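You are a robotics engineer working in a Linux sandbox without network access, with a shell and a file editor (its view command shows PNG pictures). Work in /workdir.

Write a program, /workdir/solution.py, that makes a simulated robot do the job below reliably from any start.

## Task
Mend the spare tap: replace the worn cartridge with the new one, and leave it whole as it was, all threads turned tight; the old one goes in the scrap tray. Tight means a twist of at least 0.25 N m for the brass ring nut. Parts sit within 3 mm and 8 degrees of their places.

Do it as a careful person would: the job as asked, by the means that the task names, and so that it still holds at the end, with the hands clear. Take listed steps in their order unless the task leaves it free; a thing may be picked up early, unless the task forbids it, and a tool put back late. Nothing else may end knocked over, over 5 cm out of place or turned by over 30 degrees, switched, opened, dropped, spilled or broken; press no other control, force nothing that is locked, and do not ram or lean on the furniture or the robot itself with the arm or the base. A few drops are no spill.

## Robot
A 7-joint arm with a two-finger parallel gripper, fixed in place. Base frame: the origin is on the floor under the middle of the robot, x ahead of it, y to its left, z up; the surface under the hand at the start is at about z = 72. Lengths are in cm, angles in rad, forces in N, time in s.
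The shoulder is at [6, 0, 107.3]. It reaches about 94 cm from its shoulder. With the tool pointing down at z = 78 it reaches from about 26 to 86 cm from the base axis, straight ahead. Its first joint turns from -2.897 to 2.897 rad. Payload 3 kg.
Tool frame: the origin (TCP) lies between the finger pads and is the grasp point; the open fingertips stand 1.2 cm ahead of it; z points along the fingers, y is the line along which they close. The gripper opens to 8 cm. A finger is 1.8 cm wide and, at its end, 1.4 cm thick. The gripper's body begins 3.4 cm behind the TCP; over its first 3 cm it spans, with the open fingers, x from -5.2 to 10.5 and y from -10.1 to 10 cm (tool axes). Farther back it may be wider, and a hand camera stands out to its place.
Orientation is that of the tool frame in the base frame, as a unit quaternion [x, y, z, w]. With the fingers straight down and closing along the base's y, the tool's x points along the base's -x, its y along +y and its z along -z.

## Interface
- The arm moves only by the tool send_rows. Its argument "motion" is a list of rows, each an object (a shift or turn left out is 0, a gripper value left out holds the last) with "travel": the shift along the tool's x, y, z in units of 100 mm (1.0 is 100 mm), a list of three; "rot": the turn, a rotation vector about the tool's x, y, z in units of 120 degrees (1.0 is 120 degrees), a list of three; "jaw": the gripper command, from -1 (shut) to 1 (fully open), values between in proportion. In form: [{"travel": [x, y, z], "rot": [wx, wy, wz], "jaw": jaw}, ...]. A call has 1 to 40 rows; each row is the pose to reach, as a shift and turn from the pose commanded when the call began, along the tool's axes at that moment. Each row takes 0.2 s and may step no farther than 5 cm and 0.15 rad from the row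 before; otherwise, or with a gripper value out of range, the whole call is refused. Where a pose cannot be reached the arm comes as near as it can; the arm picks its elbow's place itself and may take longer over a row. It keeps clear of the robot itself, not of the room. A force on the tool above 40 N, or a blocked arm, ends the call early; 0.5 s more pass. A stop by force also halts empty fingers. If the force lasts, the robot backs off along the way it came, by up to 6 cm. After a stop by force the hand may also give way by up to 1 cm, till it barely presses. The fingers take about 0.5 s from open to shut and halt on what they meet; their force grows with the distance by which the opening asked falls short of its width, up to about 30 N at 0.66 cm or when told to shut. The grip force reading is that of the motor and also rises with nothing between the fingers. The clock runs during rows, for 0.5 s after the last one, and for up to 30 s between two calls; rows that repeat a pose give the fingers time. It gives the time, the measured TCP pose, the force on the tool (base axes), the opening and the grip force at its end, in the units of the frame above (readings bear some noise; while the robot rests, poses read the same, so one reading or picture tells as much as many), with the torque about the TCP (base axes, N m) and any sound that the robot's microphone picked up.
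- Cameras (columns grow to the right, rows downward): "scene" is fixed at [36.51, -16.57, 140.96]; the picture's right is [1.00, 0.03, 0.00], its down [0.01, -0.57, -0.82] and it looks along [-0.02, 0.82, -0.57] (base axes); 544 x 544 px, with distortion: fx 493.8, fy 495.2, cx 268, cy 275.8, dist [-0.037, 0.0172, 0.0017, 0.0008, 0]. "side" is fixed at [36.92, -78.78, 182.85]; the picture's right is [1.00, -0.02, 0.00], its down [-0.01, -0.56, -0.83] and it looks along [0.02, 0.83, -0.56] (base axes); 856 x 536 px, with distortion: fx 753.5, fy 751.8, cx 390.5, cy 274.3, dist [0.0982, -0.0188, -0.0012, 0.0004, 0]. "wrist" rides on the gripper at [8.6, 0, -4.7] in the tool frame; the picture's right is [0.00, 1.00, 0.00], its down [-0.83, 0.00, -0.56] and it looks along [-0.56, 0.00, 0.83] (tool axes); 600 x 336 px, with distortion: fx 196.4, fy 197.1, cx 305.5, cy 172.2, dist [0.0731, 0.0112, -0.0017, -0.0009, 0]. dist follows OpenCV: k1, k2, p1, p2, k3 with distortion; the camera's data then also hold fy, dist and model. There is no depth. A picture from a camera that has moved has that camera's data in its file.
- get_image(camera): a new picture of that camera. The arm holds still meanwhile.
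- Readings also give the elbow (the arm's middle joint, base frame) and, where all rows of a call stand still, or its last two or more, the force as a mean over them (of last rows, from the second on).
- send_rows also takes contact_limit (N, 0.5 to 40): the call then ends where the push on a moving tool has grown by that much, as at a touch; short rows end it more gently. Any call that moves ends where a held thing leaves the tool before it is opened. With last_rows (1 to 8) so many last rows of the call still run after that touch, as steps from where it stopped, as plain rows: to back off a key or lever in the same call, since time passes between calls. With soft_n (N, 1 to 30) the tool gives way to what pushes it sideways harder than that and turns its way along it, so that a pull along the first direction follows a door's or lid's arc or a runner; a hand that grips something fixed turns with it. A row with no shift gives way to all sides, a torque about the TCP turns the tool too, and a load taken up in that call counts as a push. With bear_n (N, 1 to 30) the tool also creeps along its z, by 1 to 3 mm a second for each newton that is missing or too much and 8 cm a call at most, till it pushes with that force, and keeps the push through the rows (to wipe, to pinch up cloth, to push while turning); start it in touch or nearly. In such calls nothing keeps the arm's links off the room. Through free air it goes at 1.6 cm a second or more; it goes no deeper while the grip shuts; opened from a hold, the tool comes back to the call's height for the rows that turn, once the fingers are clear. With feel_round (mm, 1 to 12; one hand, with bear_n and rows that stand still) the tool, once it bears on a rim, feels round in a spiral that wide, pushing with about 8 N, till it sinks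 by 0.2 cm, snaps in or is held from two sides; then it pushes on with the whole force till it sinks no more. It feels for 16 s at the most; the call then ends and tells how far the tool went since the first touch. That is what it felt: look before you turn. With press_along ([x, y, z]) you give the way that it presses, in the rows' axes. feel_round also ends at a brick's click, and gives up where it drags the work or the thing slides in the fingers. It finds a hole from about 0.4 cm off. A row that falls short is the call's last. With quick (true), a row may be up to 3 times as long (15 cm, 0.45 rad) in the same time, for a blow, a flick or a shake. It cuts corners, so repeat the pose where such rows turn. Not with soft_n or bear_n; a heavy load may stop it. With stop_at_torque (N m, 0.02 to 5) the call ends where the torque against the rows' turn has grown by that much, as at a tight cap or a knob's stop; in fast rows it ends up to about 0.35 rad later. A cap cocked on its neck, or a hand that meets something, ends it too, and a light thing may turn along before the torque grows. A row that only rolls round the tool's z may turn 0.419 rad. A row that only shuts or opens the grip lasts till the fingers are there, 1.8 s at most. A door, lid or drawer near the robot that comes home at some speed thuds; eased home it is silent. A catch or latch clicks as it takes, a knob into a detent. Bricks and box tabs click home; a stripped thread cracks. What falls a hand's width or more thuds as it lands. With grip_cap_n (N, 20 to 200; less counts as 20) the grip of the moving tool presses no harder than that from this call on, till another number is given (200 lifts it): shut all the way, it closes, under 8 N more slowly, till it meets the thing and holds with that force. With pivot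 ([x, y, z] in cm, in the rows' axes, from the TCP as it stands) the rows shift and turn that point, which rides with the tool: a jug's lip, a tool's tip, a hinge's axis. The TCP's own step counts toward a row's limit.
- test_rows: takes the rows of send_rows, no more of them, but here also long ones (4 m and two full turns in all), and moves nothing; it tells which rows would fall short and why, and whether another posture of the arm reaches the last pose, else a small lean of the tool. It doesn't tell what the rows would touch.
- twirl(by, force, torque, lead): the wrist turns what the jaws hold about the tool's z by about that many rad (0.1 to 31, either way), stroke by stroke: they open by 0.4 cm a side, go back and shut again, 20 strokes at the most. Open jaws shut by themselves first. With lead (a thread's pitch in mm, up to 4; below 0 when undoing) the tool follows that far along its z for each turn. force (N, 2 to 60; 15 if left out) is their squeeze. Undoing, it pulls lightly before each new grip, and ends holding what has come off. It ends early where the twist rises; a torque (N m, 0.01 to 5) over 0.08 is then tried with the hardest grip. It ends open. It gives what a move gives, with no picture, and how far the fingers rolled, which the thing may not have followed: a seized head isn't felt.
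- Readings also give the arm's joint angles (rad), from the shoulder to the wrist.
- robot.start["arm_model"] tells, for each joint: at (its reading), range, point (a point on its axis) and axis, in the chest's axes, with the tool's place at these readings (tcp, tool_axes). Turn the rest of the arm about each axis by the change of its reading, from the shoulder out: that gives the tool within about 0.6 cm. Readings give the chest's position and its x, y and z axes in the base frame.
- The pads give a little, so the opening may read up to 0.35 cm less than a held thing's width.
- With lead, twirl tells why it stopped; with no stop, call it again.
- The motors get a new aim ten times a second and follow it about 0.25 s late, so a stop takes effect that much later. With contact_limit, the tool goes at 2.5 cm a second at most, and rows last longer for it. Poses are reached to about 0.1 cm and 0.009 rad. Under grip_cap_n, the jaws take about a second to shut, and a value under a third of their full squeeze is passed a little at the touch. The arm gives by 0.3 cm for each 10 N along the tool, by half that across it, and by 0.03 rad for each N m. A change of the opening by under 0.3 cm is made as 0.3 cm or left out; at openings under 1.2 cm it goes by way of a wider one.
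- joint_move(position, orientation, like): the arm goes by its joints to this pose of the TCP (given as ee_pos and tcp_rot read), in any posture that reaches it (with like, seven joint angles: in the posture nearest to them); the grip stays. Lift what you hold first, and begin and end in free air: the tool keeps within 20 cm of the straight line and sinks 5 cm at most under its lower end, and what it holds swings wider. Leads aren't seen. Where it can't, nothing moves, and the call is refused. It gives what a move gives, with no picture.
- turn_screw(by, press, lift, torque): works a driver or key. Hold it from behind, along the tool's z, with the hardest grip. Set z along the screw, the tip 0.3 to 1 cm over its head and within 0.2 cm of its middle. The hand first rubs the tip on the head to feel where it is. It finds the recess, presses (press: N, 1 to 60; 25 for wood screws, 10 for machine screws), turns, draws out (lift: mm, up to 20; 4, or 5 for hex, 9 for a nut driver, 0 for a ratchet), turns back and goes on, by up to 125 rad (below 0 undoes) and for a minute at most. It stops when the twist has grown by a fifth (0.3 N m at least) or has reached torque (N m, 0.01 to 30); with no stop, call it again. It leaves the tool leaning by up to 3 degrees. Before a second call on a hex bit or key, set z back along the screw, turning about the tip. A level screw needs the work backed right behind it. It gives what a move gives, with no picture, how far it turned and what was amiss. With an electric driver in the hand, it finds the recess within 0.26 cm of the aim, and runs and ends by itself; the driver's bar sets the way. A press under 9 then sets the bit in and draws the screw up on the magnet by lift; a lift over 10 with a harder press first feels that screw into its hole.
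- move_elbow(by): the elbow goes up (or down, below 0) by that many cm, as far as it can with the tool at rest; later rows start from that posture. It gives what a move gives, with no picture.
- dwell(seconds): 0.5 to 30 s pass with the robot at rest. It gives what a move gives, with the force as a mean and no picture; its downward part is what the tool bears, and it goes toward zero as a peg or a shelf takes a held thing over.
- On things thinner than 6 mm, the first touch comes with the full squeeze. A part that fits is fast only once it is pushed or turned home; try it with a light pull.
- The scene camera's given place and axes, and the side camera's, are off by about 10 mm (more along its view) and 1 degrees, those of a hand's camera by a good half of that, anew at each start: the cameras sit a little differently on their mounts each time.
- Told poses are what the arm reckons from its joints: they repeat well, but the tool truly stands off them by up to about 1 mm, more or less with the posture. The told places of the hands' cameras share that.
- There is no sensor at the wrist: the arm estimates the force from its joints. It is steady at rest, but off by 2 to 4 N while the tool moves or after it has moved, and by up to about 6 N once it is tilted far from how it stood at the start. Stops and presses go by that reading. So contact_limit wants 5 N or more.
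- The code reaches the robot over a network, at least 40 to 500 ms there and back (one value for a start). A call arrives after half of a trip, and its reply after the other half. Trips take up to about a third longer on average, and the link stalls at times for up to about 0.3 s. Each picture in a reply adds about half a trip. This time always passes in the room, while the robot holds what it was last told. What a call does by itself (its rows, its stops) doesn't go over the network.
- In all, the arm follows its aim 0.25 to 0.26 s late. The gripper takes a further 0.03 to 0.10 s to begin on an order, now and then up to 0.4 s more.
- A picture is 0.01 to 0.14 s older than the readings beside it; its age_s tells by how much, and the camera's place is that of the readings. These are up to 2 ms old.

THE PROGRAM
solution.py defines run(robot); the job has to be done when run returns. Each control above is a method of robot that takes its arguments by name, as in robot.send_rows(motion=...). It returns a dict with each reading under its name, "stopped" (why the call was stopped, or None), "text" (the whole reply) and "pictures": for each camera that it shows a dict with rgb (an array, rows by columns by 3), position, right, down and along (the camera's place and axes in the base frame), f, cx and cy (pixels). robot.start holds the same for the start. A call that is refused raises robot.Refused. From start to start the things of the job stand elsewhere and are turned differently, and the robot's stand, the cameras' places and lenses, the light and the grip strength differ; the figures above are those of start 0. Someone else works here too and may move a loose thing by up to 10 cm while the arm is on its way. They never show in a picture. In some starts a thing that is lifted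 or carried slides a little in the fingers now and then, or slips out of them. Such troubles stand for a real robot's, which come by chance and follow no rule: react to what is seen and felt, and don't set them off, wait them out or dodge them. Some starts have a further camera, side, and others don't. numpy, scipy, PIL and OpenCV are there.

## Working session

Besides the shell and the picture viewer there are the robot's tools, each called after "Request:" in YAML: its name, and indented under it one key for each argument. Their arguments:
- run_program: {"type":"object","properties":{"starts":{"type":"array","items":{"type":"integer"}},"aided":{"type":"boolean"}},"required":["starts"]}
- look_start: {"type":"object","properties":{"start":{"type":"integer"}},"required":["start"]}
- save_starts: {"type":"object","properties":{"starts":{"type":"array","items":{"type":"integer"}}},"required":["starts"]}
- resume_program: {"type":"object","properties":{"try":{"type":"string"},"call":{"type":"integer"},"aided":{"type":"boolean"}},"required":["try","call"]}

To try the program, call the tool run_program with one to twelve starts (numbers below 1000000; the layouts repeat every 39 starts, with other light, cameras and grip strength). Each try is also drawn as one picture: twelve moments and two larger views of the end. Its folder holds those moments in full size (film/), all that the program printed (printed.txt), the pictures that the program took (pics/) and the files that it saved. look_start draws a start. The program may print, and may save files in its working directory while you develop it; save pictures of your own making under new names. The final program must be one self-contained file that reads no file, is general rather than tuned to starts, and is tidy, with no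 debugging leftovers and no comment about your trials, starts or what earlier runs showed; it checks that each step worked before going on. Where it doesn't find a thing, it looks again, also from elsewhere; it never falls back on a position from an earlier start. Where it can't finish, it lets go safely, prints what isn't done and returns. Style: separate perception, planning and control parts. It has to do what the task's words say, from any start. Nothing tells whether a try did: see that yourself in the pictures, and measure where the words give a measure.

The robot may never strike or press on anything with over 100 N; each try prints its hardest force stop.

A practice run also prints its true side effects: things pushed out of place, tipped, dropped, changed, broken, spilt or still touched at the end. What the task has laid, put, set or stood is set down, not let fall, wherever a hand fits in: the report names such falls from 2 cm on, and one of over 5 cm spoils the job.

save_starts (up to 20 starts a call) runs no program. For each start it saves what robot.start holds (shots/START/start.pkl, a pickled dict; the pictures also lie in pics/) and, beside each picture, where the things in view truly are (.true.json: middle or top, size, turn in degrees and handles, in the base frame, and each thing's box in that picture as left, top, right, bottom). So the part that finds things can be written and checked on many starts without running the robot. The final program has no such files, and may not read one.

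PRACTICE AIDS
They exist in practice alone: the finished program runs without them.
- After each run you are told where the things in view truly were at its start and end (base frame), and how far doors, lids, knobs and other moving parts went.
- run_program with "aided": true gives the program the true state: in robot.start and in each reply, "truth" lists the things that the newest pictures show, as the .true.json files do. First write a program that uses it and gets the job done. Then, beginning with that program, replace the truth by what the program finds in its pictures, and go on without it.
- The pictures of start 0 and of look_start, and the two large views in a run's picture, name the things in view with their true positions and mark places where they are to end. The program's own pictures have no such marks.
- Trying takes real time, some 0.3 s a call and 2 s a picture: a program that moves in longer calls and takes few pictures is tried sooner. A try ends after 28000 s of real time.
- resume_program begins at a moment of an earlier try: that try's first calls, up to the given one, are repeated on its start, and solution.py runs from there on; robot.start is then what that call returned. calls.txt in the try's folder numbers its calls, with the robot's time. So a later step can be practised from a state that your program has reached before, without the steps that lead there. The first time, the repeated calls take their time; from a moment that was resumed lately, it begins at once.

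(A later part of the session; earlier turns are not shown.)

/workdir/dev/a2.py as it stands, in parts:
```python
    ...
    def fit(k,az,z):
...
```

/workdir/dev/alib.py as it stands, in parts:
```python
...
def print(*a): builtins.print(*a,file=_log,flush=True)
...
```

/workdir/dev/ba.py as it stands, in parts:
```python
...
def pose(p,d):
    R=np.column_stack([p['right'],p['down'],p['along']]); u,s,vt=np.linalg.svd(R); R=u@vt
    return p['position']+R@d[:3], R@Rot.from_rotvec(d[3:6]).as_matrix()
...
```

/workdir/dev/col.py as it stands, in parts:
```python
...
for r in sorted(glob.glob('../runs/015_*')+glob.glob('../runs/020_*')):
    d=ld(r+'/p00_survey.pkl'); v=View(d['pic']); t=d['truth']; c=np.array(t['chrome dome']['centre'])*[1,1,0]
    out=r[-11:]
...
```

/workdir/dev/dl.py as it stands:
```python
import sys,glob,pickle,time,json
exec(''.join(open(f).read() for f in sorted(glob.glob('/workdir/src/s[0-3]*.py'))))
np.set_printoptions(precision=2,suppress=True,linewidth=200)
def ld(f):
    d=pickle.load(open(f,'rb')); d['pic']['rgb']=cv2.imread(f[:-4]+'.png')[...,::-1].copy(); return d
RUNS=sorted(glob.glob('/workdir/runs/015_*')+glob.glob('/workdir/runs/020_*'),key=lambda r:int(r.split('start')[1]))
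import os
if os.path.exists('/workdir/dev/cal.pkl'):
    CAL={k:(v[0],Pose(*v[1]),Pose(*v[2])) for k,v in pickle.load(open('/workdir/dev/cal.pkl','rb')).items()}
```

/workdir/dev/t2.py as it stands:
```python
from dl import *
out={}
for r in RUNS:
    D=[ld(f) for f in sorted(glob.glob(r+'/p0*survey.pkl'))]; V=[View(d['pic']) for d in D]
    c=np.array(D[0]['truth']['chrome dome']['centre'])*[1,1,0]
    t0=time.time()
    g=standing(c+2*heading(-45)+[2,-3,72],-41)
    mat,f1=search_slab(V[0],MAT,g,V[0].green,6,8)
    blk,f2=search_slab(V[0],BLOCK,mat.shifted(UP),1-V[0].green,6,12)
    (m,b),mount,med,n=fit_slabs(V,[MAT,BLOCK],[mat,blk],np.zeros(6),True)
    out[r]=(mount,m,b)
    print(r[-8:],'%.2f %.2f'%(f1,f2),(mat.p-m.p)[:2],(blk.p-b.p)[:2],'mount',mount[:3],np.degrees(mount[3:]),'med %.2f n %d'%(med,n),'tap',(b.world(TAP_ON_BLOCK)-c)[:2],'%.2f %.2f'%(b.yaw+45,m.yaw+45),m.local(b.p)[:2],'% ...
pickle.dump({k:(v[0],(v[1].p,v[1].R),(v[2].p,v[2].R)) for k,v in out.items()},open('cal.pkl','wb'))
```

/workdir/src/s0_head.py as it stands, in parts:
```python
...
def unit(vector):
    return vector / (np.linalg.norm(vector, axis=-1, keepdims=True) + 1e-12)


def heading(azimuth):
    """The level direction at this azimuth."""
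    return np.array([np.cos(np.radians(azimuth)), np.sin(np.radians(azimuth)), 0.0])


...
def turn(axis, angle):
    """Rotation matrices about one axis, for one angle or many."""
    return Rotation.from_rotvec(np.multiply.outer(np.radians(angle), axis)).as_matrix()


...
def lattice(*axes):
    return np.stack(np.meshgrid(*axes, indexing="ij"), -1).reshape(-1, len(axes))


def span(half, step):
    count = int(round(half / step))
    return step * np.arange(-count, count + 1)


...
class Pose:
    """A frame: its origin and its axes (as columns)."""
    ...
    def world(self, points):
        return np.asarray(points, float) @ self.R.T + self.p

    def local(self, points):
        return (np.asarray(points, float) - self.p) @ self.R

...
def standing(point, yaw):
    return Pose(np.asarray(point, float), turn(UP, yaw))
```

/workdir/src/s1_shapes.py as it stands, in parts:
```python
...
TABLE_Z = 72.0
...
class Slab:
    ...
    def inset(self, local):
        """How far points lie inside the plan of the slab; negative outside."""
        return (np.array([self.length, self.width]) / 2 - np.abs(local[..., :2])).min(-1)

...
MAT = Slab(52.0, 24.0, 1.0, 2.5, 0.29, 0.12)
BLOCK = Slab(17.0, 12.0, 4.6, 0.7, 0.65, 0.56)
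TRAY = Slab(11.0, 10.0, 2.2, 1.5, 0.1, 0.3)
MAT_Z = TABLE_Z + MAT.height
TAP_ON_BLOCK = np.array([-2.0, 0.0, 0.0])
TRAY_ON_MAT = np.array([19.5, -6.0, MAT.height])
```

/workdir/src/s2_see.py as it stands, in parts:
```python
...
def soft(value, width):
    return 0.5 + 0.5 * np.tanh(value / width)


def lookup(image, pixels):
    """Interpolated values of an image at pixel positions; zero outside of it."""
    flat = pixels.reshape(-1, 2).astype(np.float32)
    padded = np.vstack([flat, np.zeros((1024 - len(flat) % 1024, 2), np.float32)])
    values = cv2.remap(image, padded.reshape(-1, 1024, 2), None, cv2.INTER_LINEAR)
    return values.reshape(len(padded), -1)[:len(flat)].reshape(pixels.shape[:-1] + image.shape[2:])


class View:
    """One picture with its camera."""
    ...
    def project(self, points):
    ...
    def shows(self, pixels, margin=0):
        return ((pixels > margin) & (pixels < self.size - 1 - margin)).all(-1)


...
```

View /workdir/v/m.png

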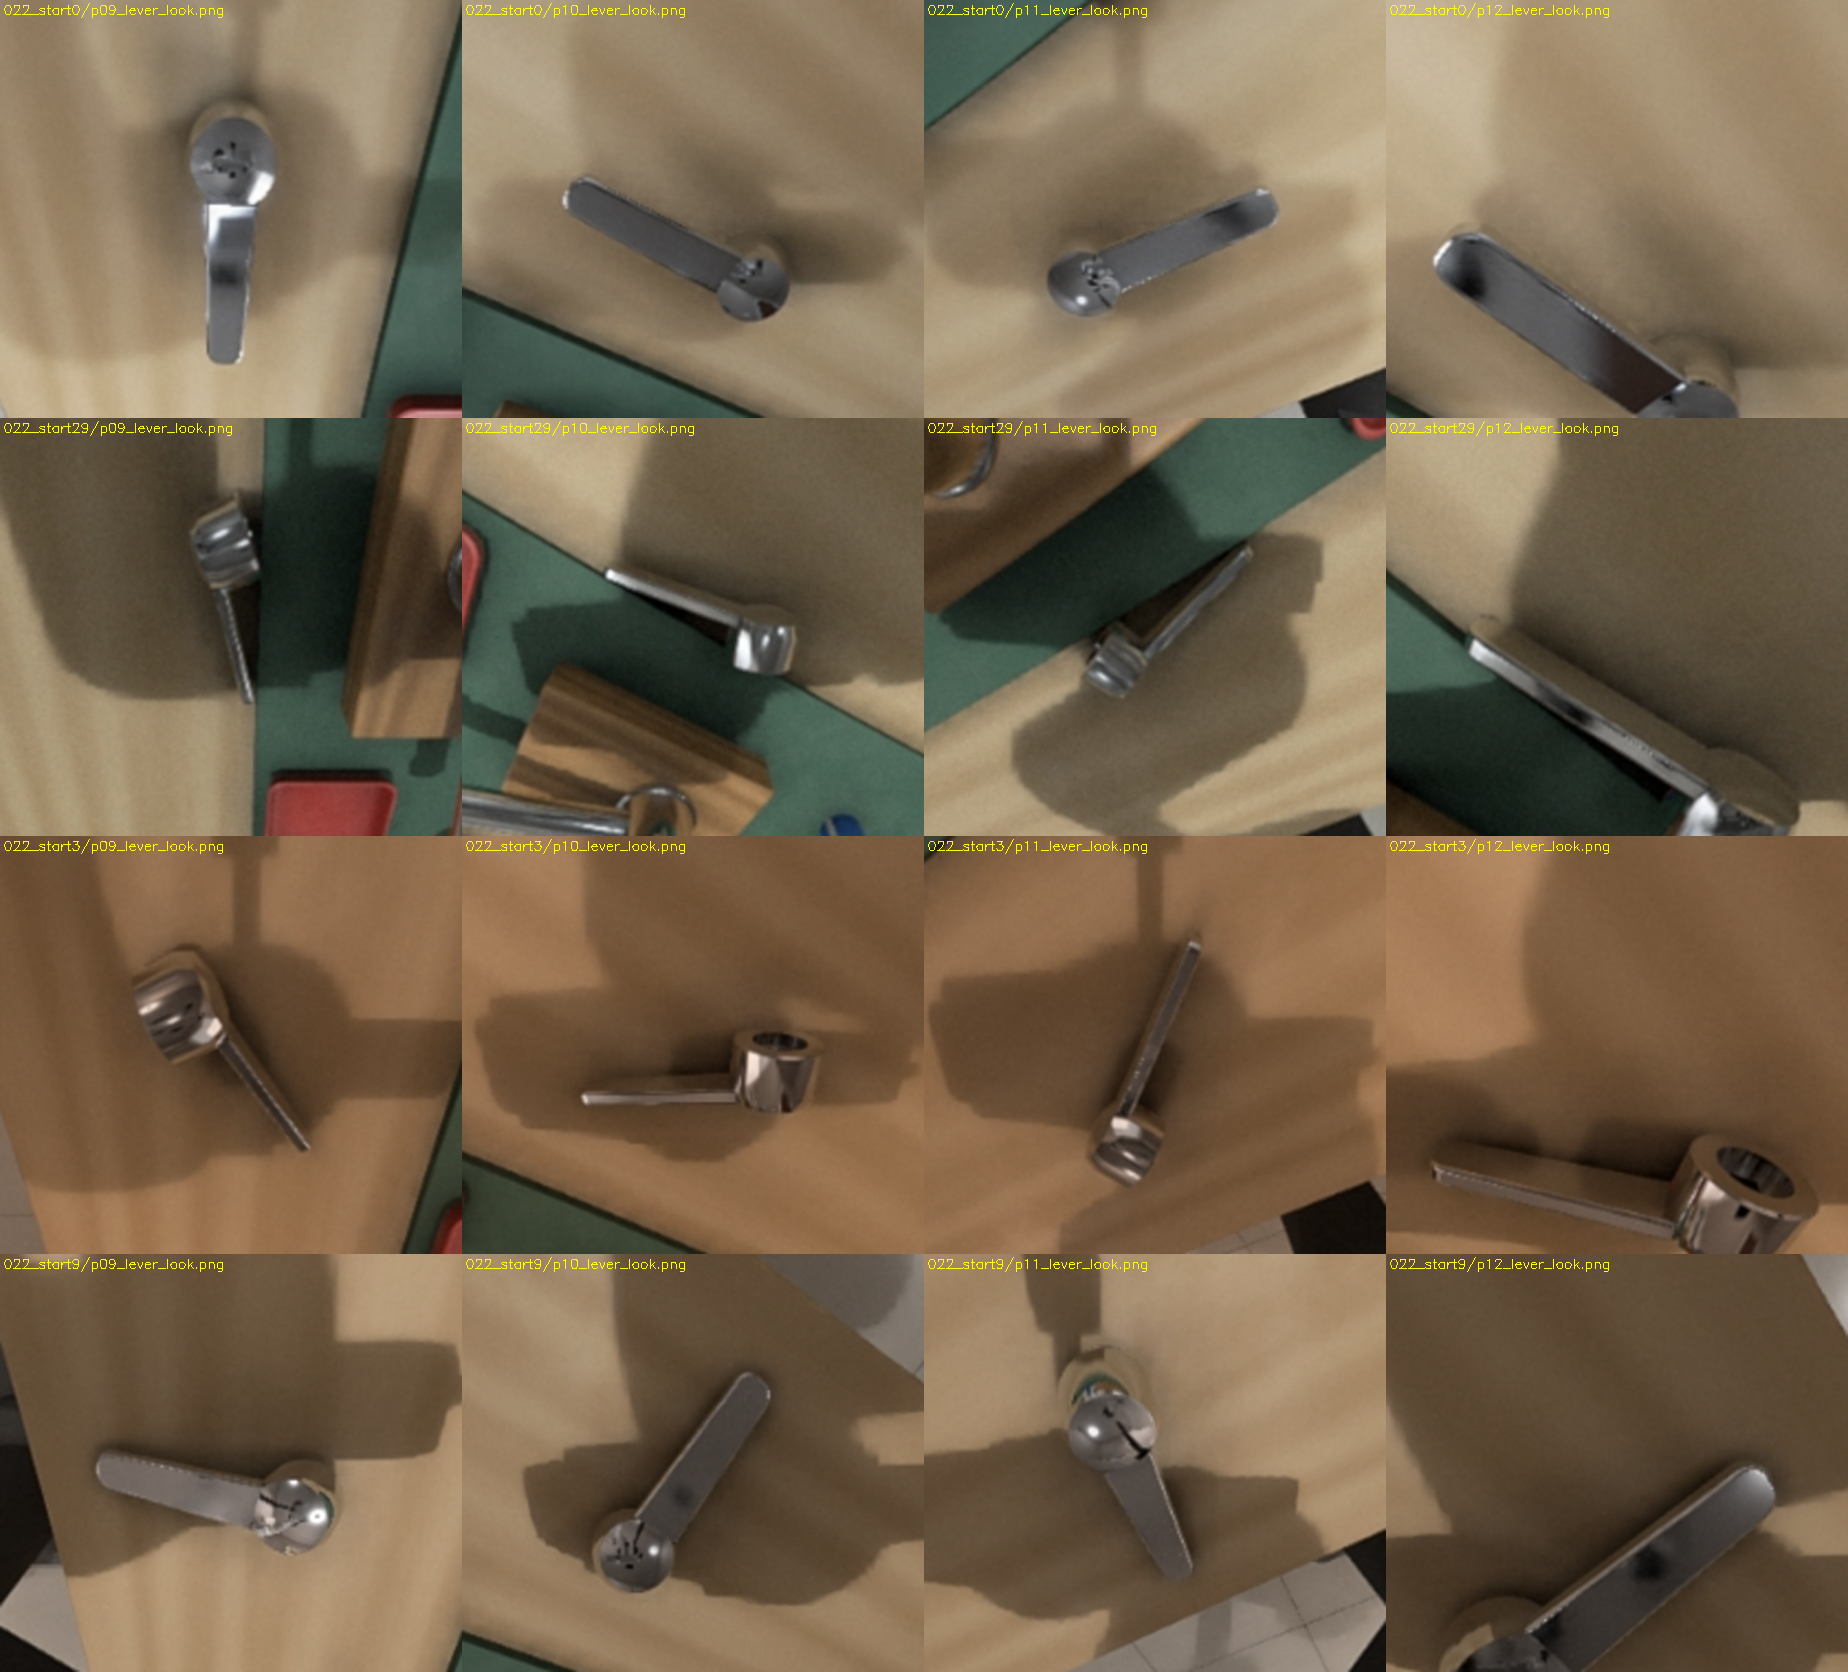

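```bash
cd /workdir/src && cat >> s1_shapes.py <<'E'

def drum(points, radius, low, high, rounding=0.0):
    """Signed distance from an upright cylinder with a rounded top edge."""
    out = np.hypot(points[..., 0], points[..., 1]) - radius + rounding
    over = points[..., 2] - high + rounding
    shell = np.hypot(np.maximum(out, 0), np.maximum(over, 0)) + np.minimum(np.maximum(out, over), 0)
    return np.maximum(shell - rounding, low - points[..., 2])


def brick(points, centre, half):
    return (np.abs(points - centre) - half).max(-1)


def lever_solids(points):
    cap = np.linalg.norm(points - [0, 0, -0.7], axis=-1) - 4.3
    hub = np.maximum(np.maximum(drum(points, 2.2, 0, 9), cap), -drum(points, 1.3, -1, 1.2))
    flat = (points - [2.0, 0, 2.55]) @ turn([0, -1, 0], 10.0)
    tip = flat - np.clip(flat * [1, 0, 0], 0, 7.3)
    blade = np.maximum(drum(tip, 1.15, -0.3, 0.3), -flat[..., 0])
    return {"chrome": np.minimum(hub, blade)}


def dome_solids(points):
    hollow = np.minimum(drum(points, 2.5, -1, 2.1), drum(points, 1.35, -1, 9))
    return {"chrome": np.maximum(drum(points, 2.75, 0, 2.6, 0.7), -hollow)}


def nut_solids(points):
    hollow = np.minimum(drum(points, 2.0, -1, 1.5), drum(points, 1.3, -1, 9))
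    return {"brass": np.maximum(drum(points, 2.42, 0, 1.9), -hollow)}


def cartridge_solids(colour):
    """A cartridge has its rib towards x."""
    def solids(points):
        body = np.minimum(drum(points, 1.75, 0, 3.6), drum(points, 1.2, 0, 5.0))
        stem, rib = brick(points, [0, 0, 5.9], [0.45, 0.45, 1.0]), brick(points, [1.7, 0, 1.6], [0.25, 0.2, 1.5])
        return {colour: body, "white": np.minimum(stem, rib)}
    return solids


class Skin:
    """Points spread evenly over a part, with their normals, materials and lines of sight."""

    SIGHTS = unit(lattice(*[np.linspace(-1, 1, 8)] * 3))

    def __init__(self, solids, spacing):
        def distance(points):
            return np.min(list(solids(points).values()), 0)

        def slope(points):
            return unit(np.stack([distance(points + d) - distance(points - d) for d in 0.01 * np.eye(3)], -1))

        grid = lattice(*[span(12, spacing)] * 3) @ turn(unit(np.array([1.0, 2.0, 3.0])), 50)
        points = grid[np.abs(distance(grid)) < spacing / 2]
        self.normals = slope(points)
        self.points = points - self.normals * distance(points)[:, None]
        self.area = spacing ** 2
        self.materials = list(solids(self.points))
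        self.material = np.argmin(list(solids(self.points).values()), 0)
        self.open = self.normals @ self.SIGHTS.T > -0.2
        for length in (0.5, 0.9, 1.4, 2.0, 2.7, 3.5, 4.5):
            self.open &= distance((self.points + 0.1 * self.normals)[:, None] + length * self.SIGHTS) > 0
        self.distance = distance

    def clear(self, directions):
        """Whether the part itself leaves each point in sight from its direction."""
        cube = directions / np.abs(directions).max(-1, keepdims=True)
        cell = np.rint((cube + 1) * 3.5).astype(int) @ [64, 8, 1]
        return self.open[np.arange(len(self.points)), cell]

E
cd ../dev && cat >> dl.py <<'E'
NAMES={'lever':'chrome lever','dome':'chrome dome','nut':'brass ring nut','old':'worn cartridge','new':'new cartridge'}
DROPS=sorted(glob.glob('/workdir/runs/022_*'),key=lambda r:int(r.split('start')[1]))
def truepose(t,k):
    t=t[NAMES[k]]; c=np.array(t['centre']); c[2]=t['foot_top_z'][0]; y=t['yaw']
    if k=='lever': c=c-4.05*heading(y)
    if k in('new','old'): y-=90; c=c-0.1*heading(y)
    return standing(c,y)
def tile(ims,cols,out='/workdir/v/m.png'):
    ims=list(ims)
    while len(ims)%cols: ims.append(np.zeros_like(ims[0]))
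    cv2.imwrite(out,np.vstack([np.hstack(ims[i:i+cols]) for i in range(0,len(ims),cols)]))
def crop(v,centre,half,size,img=None,gain=1.3):
    q=v.project(np.array(centre)); h=half*v.focal[0]/max(v.pose.local(centre)[2],3); S=size/2/h
    M=np.array([[S,0,size/2-q[0]*S],[0,S,size/2-q[1]*S]])
    src=v.rgb[...,::-1]*gain if img is None else np.dstack([img]*3) if img.ndim==2 else img
    return np.clip(cv2.warpAffine(src.astype(np.float32),M,(size,size),flags=cv2.INTER_CUBIC),0,255).astype(np.uint8),M
def dots(im,M,px,col=(0,255,255),r=1):
    for p in px@M[:,:2].T+M[:,2]: cv2.circle(im,tuple(np.round(p*8).astype(int).tolist()),int(r*8),col,-1,cv2.LINE_AA,3)
E
sed -i 's/^for r in RUNS:/for r in RUNS+DROPS:/' t2.py && python t2.py | tail -10 && cat > t5.py <<'E'
from dl import *
import matplotlib
E
python t5.py; cat > t5.py <<'E'
from dl import *
t0=time.time()
SK={'lever':Skin(lever_solids,.3),'dome':Skin(dome_solids,.3),'nut':Skin(nut_solids,.3),'old':Skin(cartridge_solids('brown'),.3),'new':Skin(cartridge_solids('blue'),.3)}
print(time.time()-t0,{k:len(s.points) for k,s in SK.items()})
S={}
rng=np.random.default_rng(0)
for r in RUNS+DROPS:
    mount,m,b=CAL[r]
    v=View(ld(r+'/p00_survey.pkl')['pic'],mount)
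    F=lambda v:np.dstack([v.redness,v.blueness,np.log(v.rgb[...,1]+6)])
    ref=np.median(lookup(F(v),v.project(m.world(lattice(span(24,2),[-14,-16,-18],[0])))),0)
    print(r[-8:],ref,end=' ')
    for f in sorted(glob.glob(r+'/p*.pkl')):
        tag=f.split('/')[-1][4:-4]; k=tag.split('_')[0]
        if not tag.endswith(('far','near','parked','close','look')): continue
        d=ld(f); v=View(d['pic'],mount); T=d['truth']
        if T[NAMES[k]]['tilt']!=0: continue
        P=truepose(T,k); s=SK[k]; sight=unit(P.local(v.pose.p)-s.points); cs=(sight*s.normals).sum(1)
        ok=s.clear(sight)&(cs>.45); up=(2*cs[:,None]*s.normals-sight)[:,2]>0.15
        val=lookup(F(v),v.project(P.world(s.points)))-ref; ok&=v.shows(v.project(P.world(s.points)),2)
        for i,mat in enumerate(s.materials):
            sel=ok&(s.material==i)
            if mat=='chrome': sel&=up
            S.setdefault(mat,[]).append(val[sel])
        if P.p[2]<72.5 and k!='lever':
            a=rng.uniform(0,6.28,150); q=v.project(P.p+np.c_[np.cos(a),np.sin(a),0*a]*rng.uniform(4.2,6,(150,1))); q=q[v.shows(q,2)&(q[:,1]<230)]
            S.setdefault('table',[]).append(lookup(F(v),q)-ref)
        if k=='new' and P.p[2]>72.5:
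            for nm,pts in(('mat',m.world(lattice(span(5,1)-18,[-9,-8,8,9],[1]))),('block',b.world(lattice([-8,-7,-6],span(5,1),[4.5])))):
                q=v.project(pts); S.setdefault(nm,[]).append(lookup(F(v),q[v.shows(q,2)&(q[:,1]<230)])-ref)
print()
ims=[]
for k,v in S.items():
    v=np.vstack(v); print(k,len(v),np.percentile(v,[10,50,90],axis=0).T.ravel())
    for x,y,rg in((v[:,0],v[:,1],[[-1,1.2],[-1,.8]]),(v[:,2],v[:,1],[[-1,1.2],[-3,1]])):
        H=np.histogram2d(y,x,bins=110,range=rg)[0]; im=cv2.applyColorMap((255*(H/H.max())**.4).astype(np.uint8),cv2.COLORMAP_JET); im=cv2.resize(im,(330,330),interpolation=0)
        cv2.line(im,(0,150),(330,150),(255,255,255)); xx=int(330*-rg[1][0]/(rg[1][1]-rg[1][0])); cv2.line(im,(xx,0),(xx,330),(255,255,255)); cv2.putText(im,k,(5,15),0,.6,(255,255,255)); ims.append(im)
tile(ims,4)
E
python t5.py
```

```text
2_start0 0.59 0.74 [ 0.57 -0.6 ] [ 0.22 -0.28] mount [ 0.11 -0.07 -0.31] [-0.29  0.4  -0.12] med 0.15 n 1081 tap [ 0.07 -0.02] 0.33 0.27 [0.05 0.03] 0.7s
2_start2 0.65 0.76 [-0.29 -0.38] [-0.47 -0.41] mount [-0.13  0.64  0.13] [0.2  0.01 0.38] med 0.13 n 1079 tap [0.08 0.11] -0.13 -0.17 [-0.03  0.01] 0.5s
2_start3 0.49 0.49 [ 0.34 -0.21] [-0.14 -0.33] mount [ 0.21  0.18 -0.28] [-0.04 -0.22 -0.32] med 0.14 n 1074 tap [0.04 0.03] 0.09 0.02 [-0.02  0.  ] 0.9s
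2_start7 0.50 0.75 [ 0.94 -0.36] [ 0.33 -0.16] mount [ 0.2  -0.07 -1.09] [-0.19  0.26 -0.57] med 0.21 n 1099 tap [-0.04 -0.04] 0.16 -0.02 [0.01 0.01] 0.8s
2_start8 0.50 0.77 [ 0.08 -0.18] [-0.42 -0.11] mount [-0.16  0.02 -0.52] [-0.54 -0.1  -0.45] med 0.16 n 1092 tap [0.01 0.01] 0.16 0.04 [-0.02  0.02] 0.6s
2_start9 0.66 0.65 [ 0.95 -1.05] [ 0.64 -0.88] mount [ 0.55  0.18 -0.09] [0.1  0.74 0.34] med 0.16 n 1086 tap [-0.04 -0.12] 0.14 0.13 [-0.01  0.02] 1.1s
_start13 0.72 0.53 [ 0.07 -0.64] [-0.16 -0.42] mount [0.08 0.18 0.57] [-0.12  0.48  0.24] med 0.18 n 1088 tap [-0.04  0.22] 0.09 0.06 [0.04 0.01] 1.2s
_start20 0.67 0.71 [ 0.09 -0.21] [-0.03 -0.14] mount [ 0.1   0.12 -0.16] [-0.04 -0.06  0.27] med 0.23 n 1052 tap [-0.06 -0.06] -0.14 -0.13 [-0.01  0.03] 0.8s
_start22 0.69 0.53 [ 0.22 -0.28] [ 0.08 -0.26] mount [-0.22 -0.1   0.4 ] [-0.11  0.49  0.48] med 0.20 n 1054 tap [0.02 0.06] -0.16 -0.15 [-0.1   0.01] 0.6s
_start29 0.53 0.77 [-0.36 -0.3 ] [-0.67 -0.22] mount [-0.32  0.09 -0.32] [-0.75 -0.14  0.02] med 0.14 n 1063 tap [-0.04  0.01] 0.36 0.27 [-0.01  0.02] 0.6s
4.866842031478882 {'lever': 1423, 'dome': 1173, 'nut': 848, 'old': 858, 'new': 858}
5_start1 [ 0.12 -0.26  4.91] 5_start2 [ 0.15 -0.22  4.84] 5_start3 [ 0.29 -0.35  4.63] 5_start4 [ 0.11 -0.21  5.11] 5_start5 [ 0.23 -0.26  5.03] 5_start6 [ 0.19 -0.28  4.8 ] 0_start7 [ 0.11 -0.24  4.68] 0_start8 [ 0.17 -0.25  4.95] 0_start9 [ 0.19 -0.27  4.78] _start10 [ 0.14 -0.23  4.84] _start11 [ 0.13 -0.22  4.96] _start12 [ 0.12 -0.21  4.99] _start13 [ 0.12 -0.22  4.92] _start14 [ 0.18 -0.25  4.93] _start15 [ 0.13 -0.22  4.92] _start16 [ 0.15 -0.25  4.96] _start17 [ 0.15 -0.22  4.72] _start18 [ 0.12 -0.22  4.84] 2_start0 [ 0.13 -0.21  4.87] 2_start2 [ 0.15 -0.22  4.83] 2_start3 [ 0.29 -0.36  4.64] 2_start7 [ 0.11 -0.24  4.64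] 2_start8 [ 0.17 -0.25  4.95] 2_start9 [ 0.19 -0.27  4.74] _start13 [ 0.12 -0.22  4.91] _start20 [ 0.16 -0.24  4.39] _start22 [ 0.14 -0.25  4.71] _start29 [ 0.13 -0.24  4.76] 
chrome 32094 [-0.14 -0.11 -0.04  0.09  0.2   0.24 -0.71 -0.34  0.08]
table 18024 [-0.02  0.01  0.03 -0.04 -0.01  0.03 -0.57 -0.32 -0.05]
brass 14395 [ 0.07  0.12  0.25 -0.87 -0.6  -0.36 -1.24 -0.79 -0.46]
brown 1386 [ 0.04  0.12  0.21 -0.16 -0.05  0.07 -1.28 -0.96 -0.5 ]
white 2430 [-0.27 -0.12 -0.05  0.11  0.16  0.27 -0.68 -0.2   0.07]
blue 6914 [-0.76 -0.6  -0.4   0.48  0.73  0.79 -1.19 -0.95 -0.64]
mat 2794 [-0.44 -0.41 -0.38  0.04  0.07  0.1  -0.9  -0.68 -0.28]
block 1409 [ 0.08  0.11  0.13 -0.13 -0.09 -0.02 -0.54 -0.15  0.04]Traceback (most recent call last):
  File "/workdir/dev/t5.py", line 2, in <module>
    import matplotlib
ModuleNotFoundError: No module named 'matplotlib'
```

View /workdir/v/m.png

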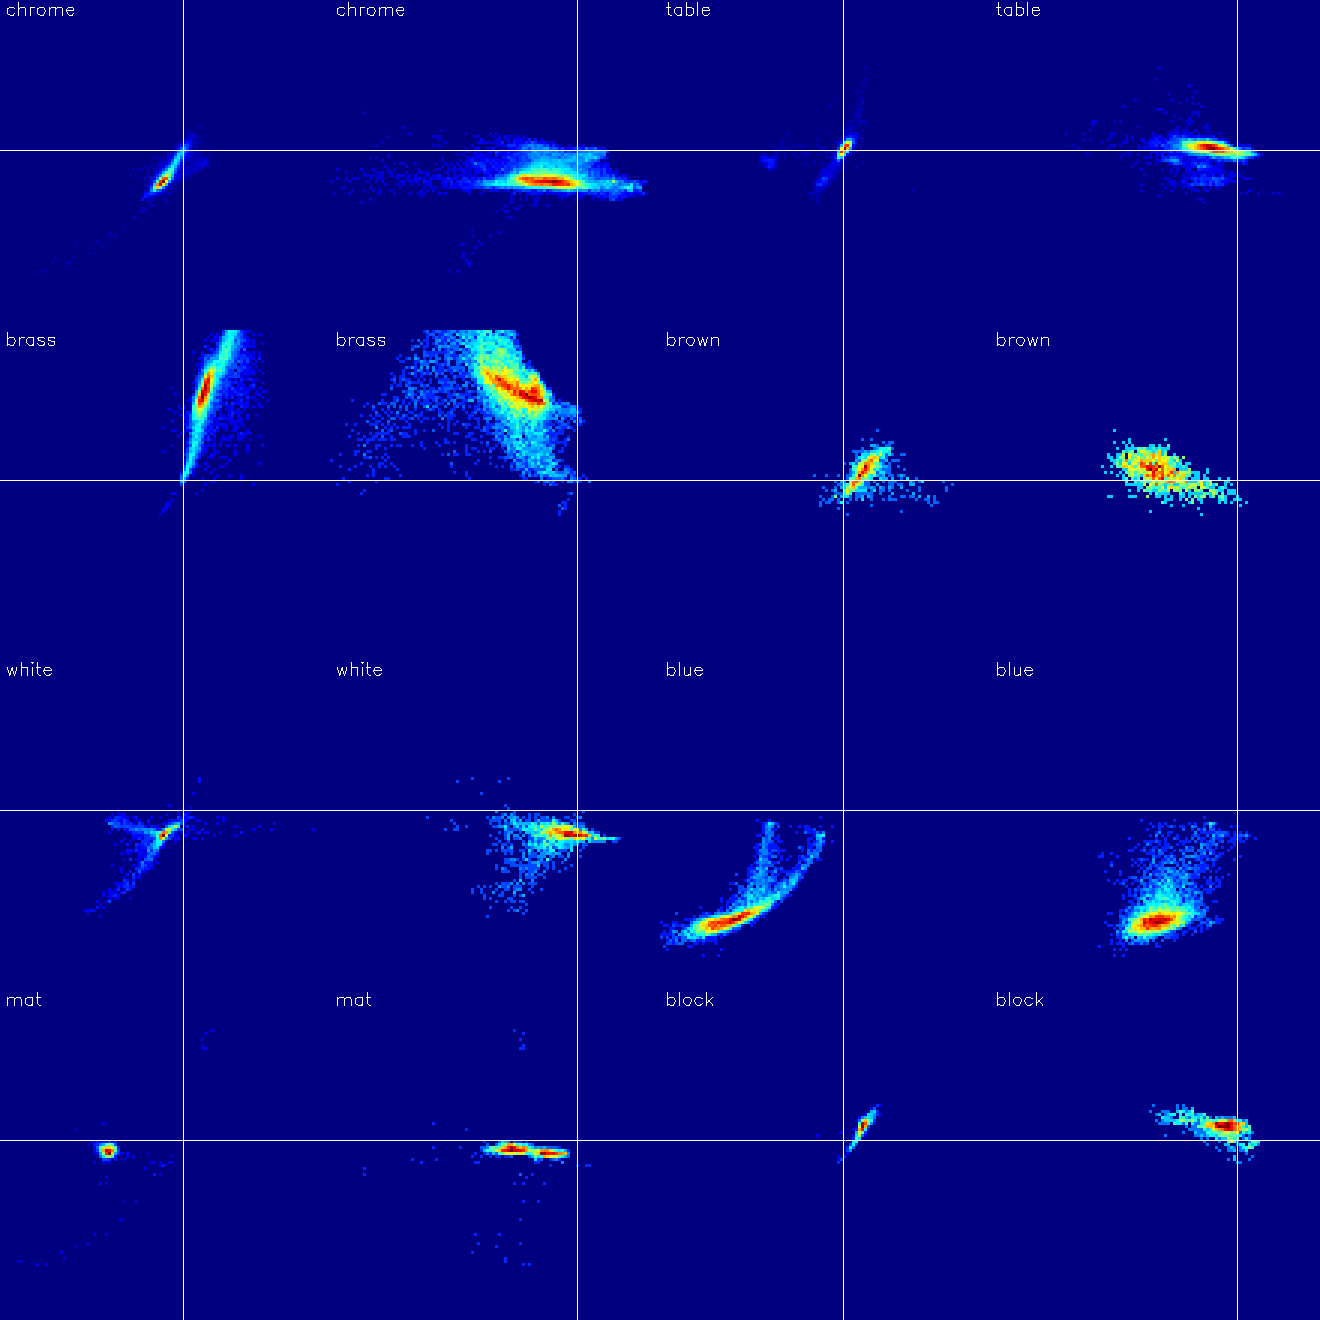

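```bash
cd /workdir/src && cat > s3_parts.py <<'E'

class Bench:
    """Where the mat, the tap's block and the tray stand."""

    def __init__(self, mat, block, tray):
        self.mat, self.block, self.tray = mat, block, tray

    @property
    def tap(self):
        return Pose(self.block.world(TAP_ON_BLOCK), self.block.R)

    def ground(self, points, margin=0.0):
        """Height of what lies under the points, with every step widened by `margin`."""
        height = np.where(MAT.inset(self.mat.local(points)) > -margin, MAT_Z, TABLE_Z)
        in_tray = TRAY.inset(self.tray.local(points))
        height = np.where(in_tray > -margin, MAT_Z + TRAY.height, height)
        height = np.where(in_tray > TRAY_WALL + margin, TRAY_FLOOR_Z, height)
        return np.where(BLOCK.inset(self.block.local(points)) > -margin, BLOCK_TOP_Z, height)


def material_maps(view, wood):
    """For each material, how well each pixel's colour fits it (-1 to 1); `wood` is the table's colour."""
    red, blue = view.redness - wood[0], view.blueness - wood[1]
    grey = soft(blue - 0.1, 0.04) * soft(0.42 - blue, 0.08) * soft(red + 0.27, 0.05) * soft(0.06 - red, 0.05)
    brown = soft(red - 0.06, 0.03) * soft(0.35 - red, 0.05) * soft(blue + 0.3, 0.05)
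    lit = soft(view.rgb[..., 1] - 22, 8)
    maps = {"chrome": (2 * grey - 1) * lit, "white": 2 * grey * lit - 1, "brown": 2 * np.maximum(brown, grey / 2) - 1,
            "brass": 2 * soft(-blue - 0.28, 0.08) - 1, "blue": 2 * soft(blue - 0.42, 0.12) - 1}
    return {name: fit.astype(np.float32) for name, fit in maps.items()}


def agreement(skin, views, places, turns):
    """For many poses: the area of the part whose colour the views bear out, and the area in sight."""
    points, normals = skin.points.astype(np.float32), skin.normals.astype(np.float32)
    turns = turns.astype(np.float32)
    world = points @ turns.transpose(0, 2, 1) + places[:, None].astype(np.float32)
    support = area = 0.0
    for view in views:
        eye = np.einsum("nij,ni->nj", turns, view.pose.p - places).astype(np.float32)
        sight = unit(eye[:, None] - points)
        facing = np.einsum("nki,ki->nk", sight, normals)
        weight = np.maximum(facing, 0) * skin.clear(sight) * skin.trust * skin.area
        if "chrome" in skin.materials:
            mirrored = 2 * facing * (turns[:, 2] @ normals.T) - np.einsum("nki,ni->nk", sight, turns[:, 2])
            weight = weight * soft(mirrored, 0.2)
        pixels = view.project(world)
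        for index, name in enumerate(skin.materials):
            made_of = skin.material == index
            support = support + (weight[:, made_of] * lookup(view.fits[name], pixels[:, made_of])).sum(1)
        area = area + weight.sum(1)
    return support / len(views), area / len(views)

E
python - <<'E'
s=open('s1_shapes.py').read()
s=s.replace("TAP_ON_BLOCK =","BLOCK_TOP_Z = MAT_Z + 4.5\nTRAY_FLOOR_Z = MAT_Z + 0.4\nTRAY_WALL = 0.6\nTAP_ON_BLOCK =")
s=s.replace("        self.distance = distance\n","        self.trust = np.clip(self.open.mean(1) / 0.25, 0.1, 1)\n        self.distance = distance\n")
open('s1_shapes.py','w').write(s)
E
cd ../dev && cat >> dl.py <<'E'
SOL={'lever':lever_solids,'dome':dome_solids,'nut':nut_solids,'old':cartridge_solids('brown'),'new':cartridge_solids('blue')}
_w={}
def wood_of(r):
    if r not in _w:
        mount,m,b=CAL[r]; v=View(ld(r+'/p00_survey.pkl')['pic'],mount)
        _w[r]=np.median(lookup(np.dstack([v.redness,v.blueness]),v.project(m.world(lattice(span(24,2),[-14,-16,-18],[0])))),0)
    return _w[r]
def view_of(f):
    r=os.path.dirname(f); d=ld(f); v=View(d['pic'],CAL[r][0]); v.fits=material_maps(v,wood_of(r)); return v,d
def bench_of(r):
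    mount,m,b=CAL[r]; return Bench(m,b,Pose(m.world(TRAY_ON_MAT),m.R))
def contour(skin,P,v):
    sight=unit(P.local(v.pose.p)-skin.points); cs=(sight*skin.normals).sum(1)
    ok=skin.clear(sight)&(cs>0)
    return v.project(P.world(skin.points[ok]))
E
cat > t6.py <<'E'
from dl import *
ims=[]
for r,k in(('022_start0','lever'),('022_start20','dome'),('022_start7','lever'),('022_start29','dome'),('022_start29','nut'),('022_start0','nut'),('022_start20','old'),('022_start29','old')):
    r='/workdir/runs/'+r
    for f in sorted(glob.glob(r+'/p*_%s_look.pkl'%k))[:2]:
        v,d=view_of(f); c=np.array(d['truth'][NAMES[k]]['centre']); m={'lever':'chrome','dome':'chrome','nut':'brass','old':'brown'}[k]
        ims+=[crop(v,c,7,220)[0],crop(v,c,7,220,img=127*(1+v.fits[m]))[0]]
tile(ims,8)
E
python t6.py
```

```text
(no output)
```

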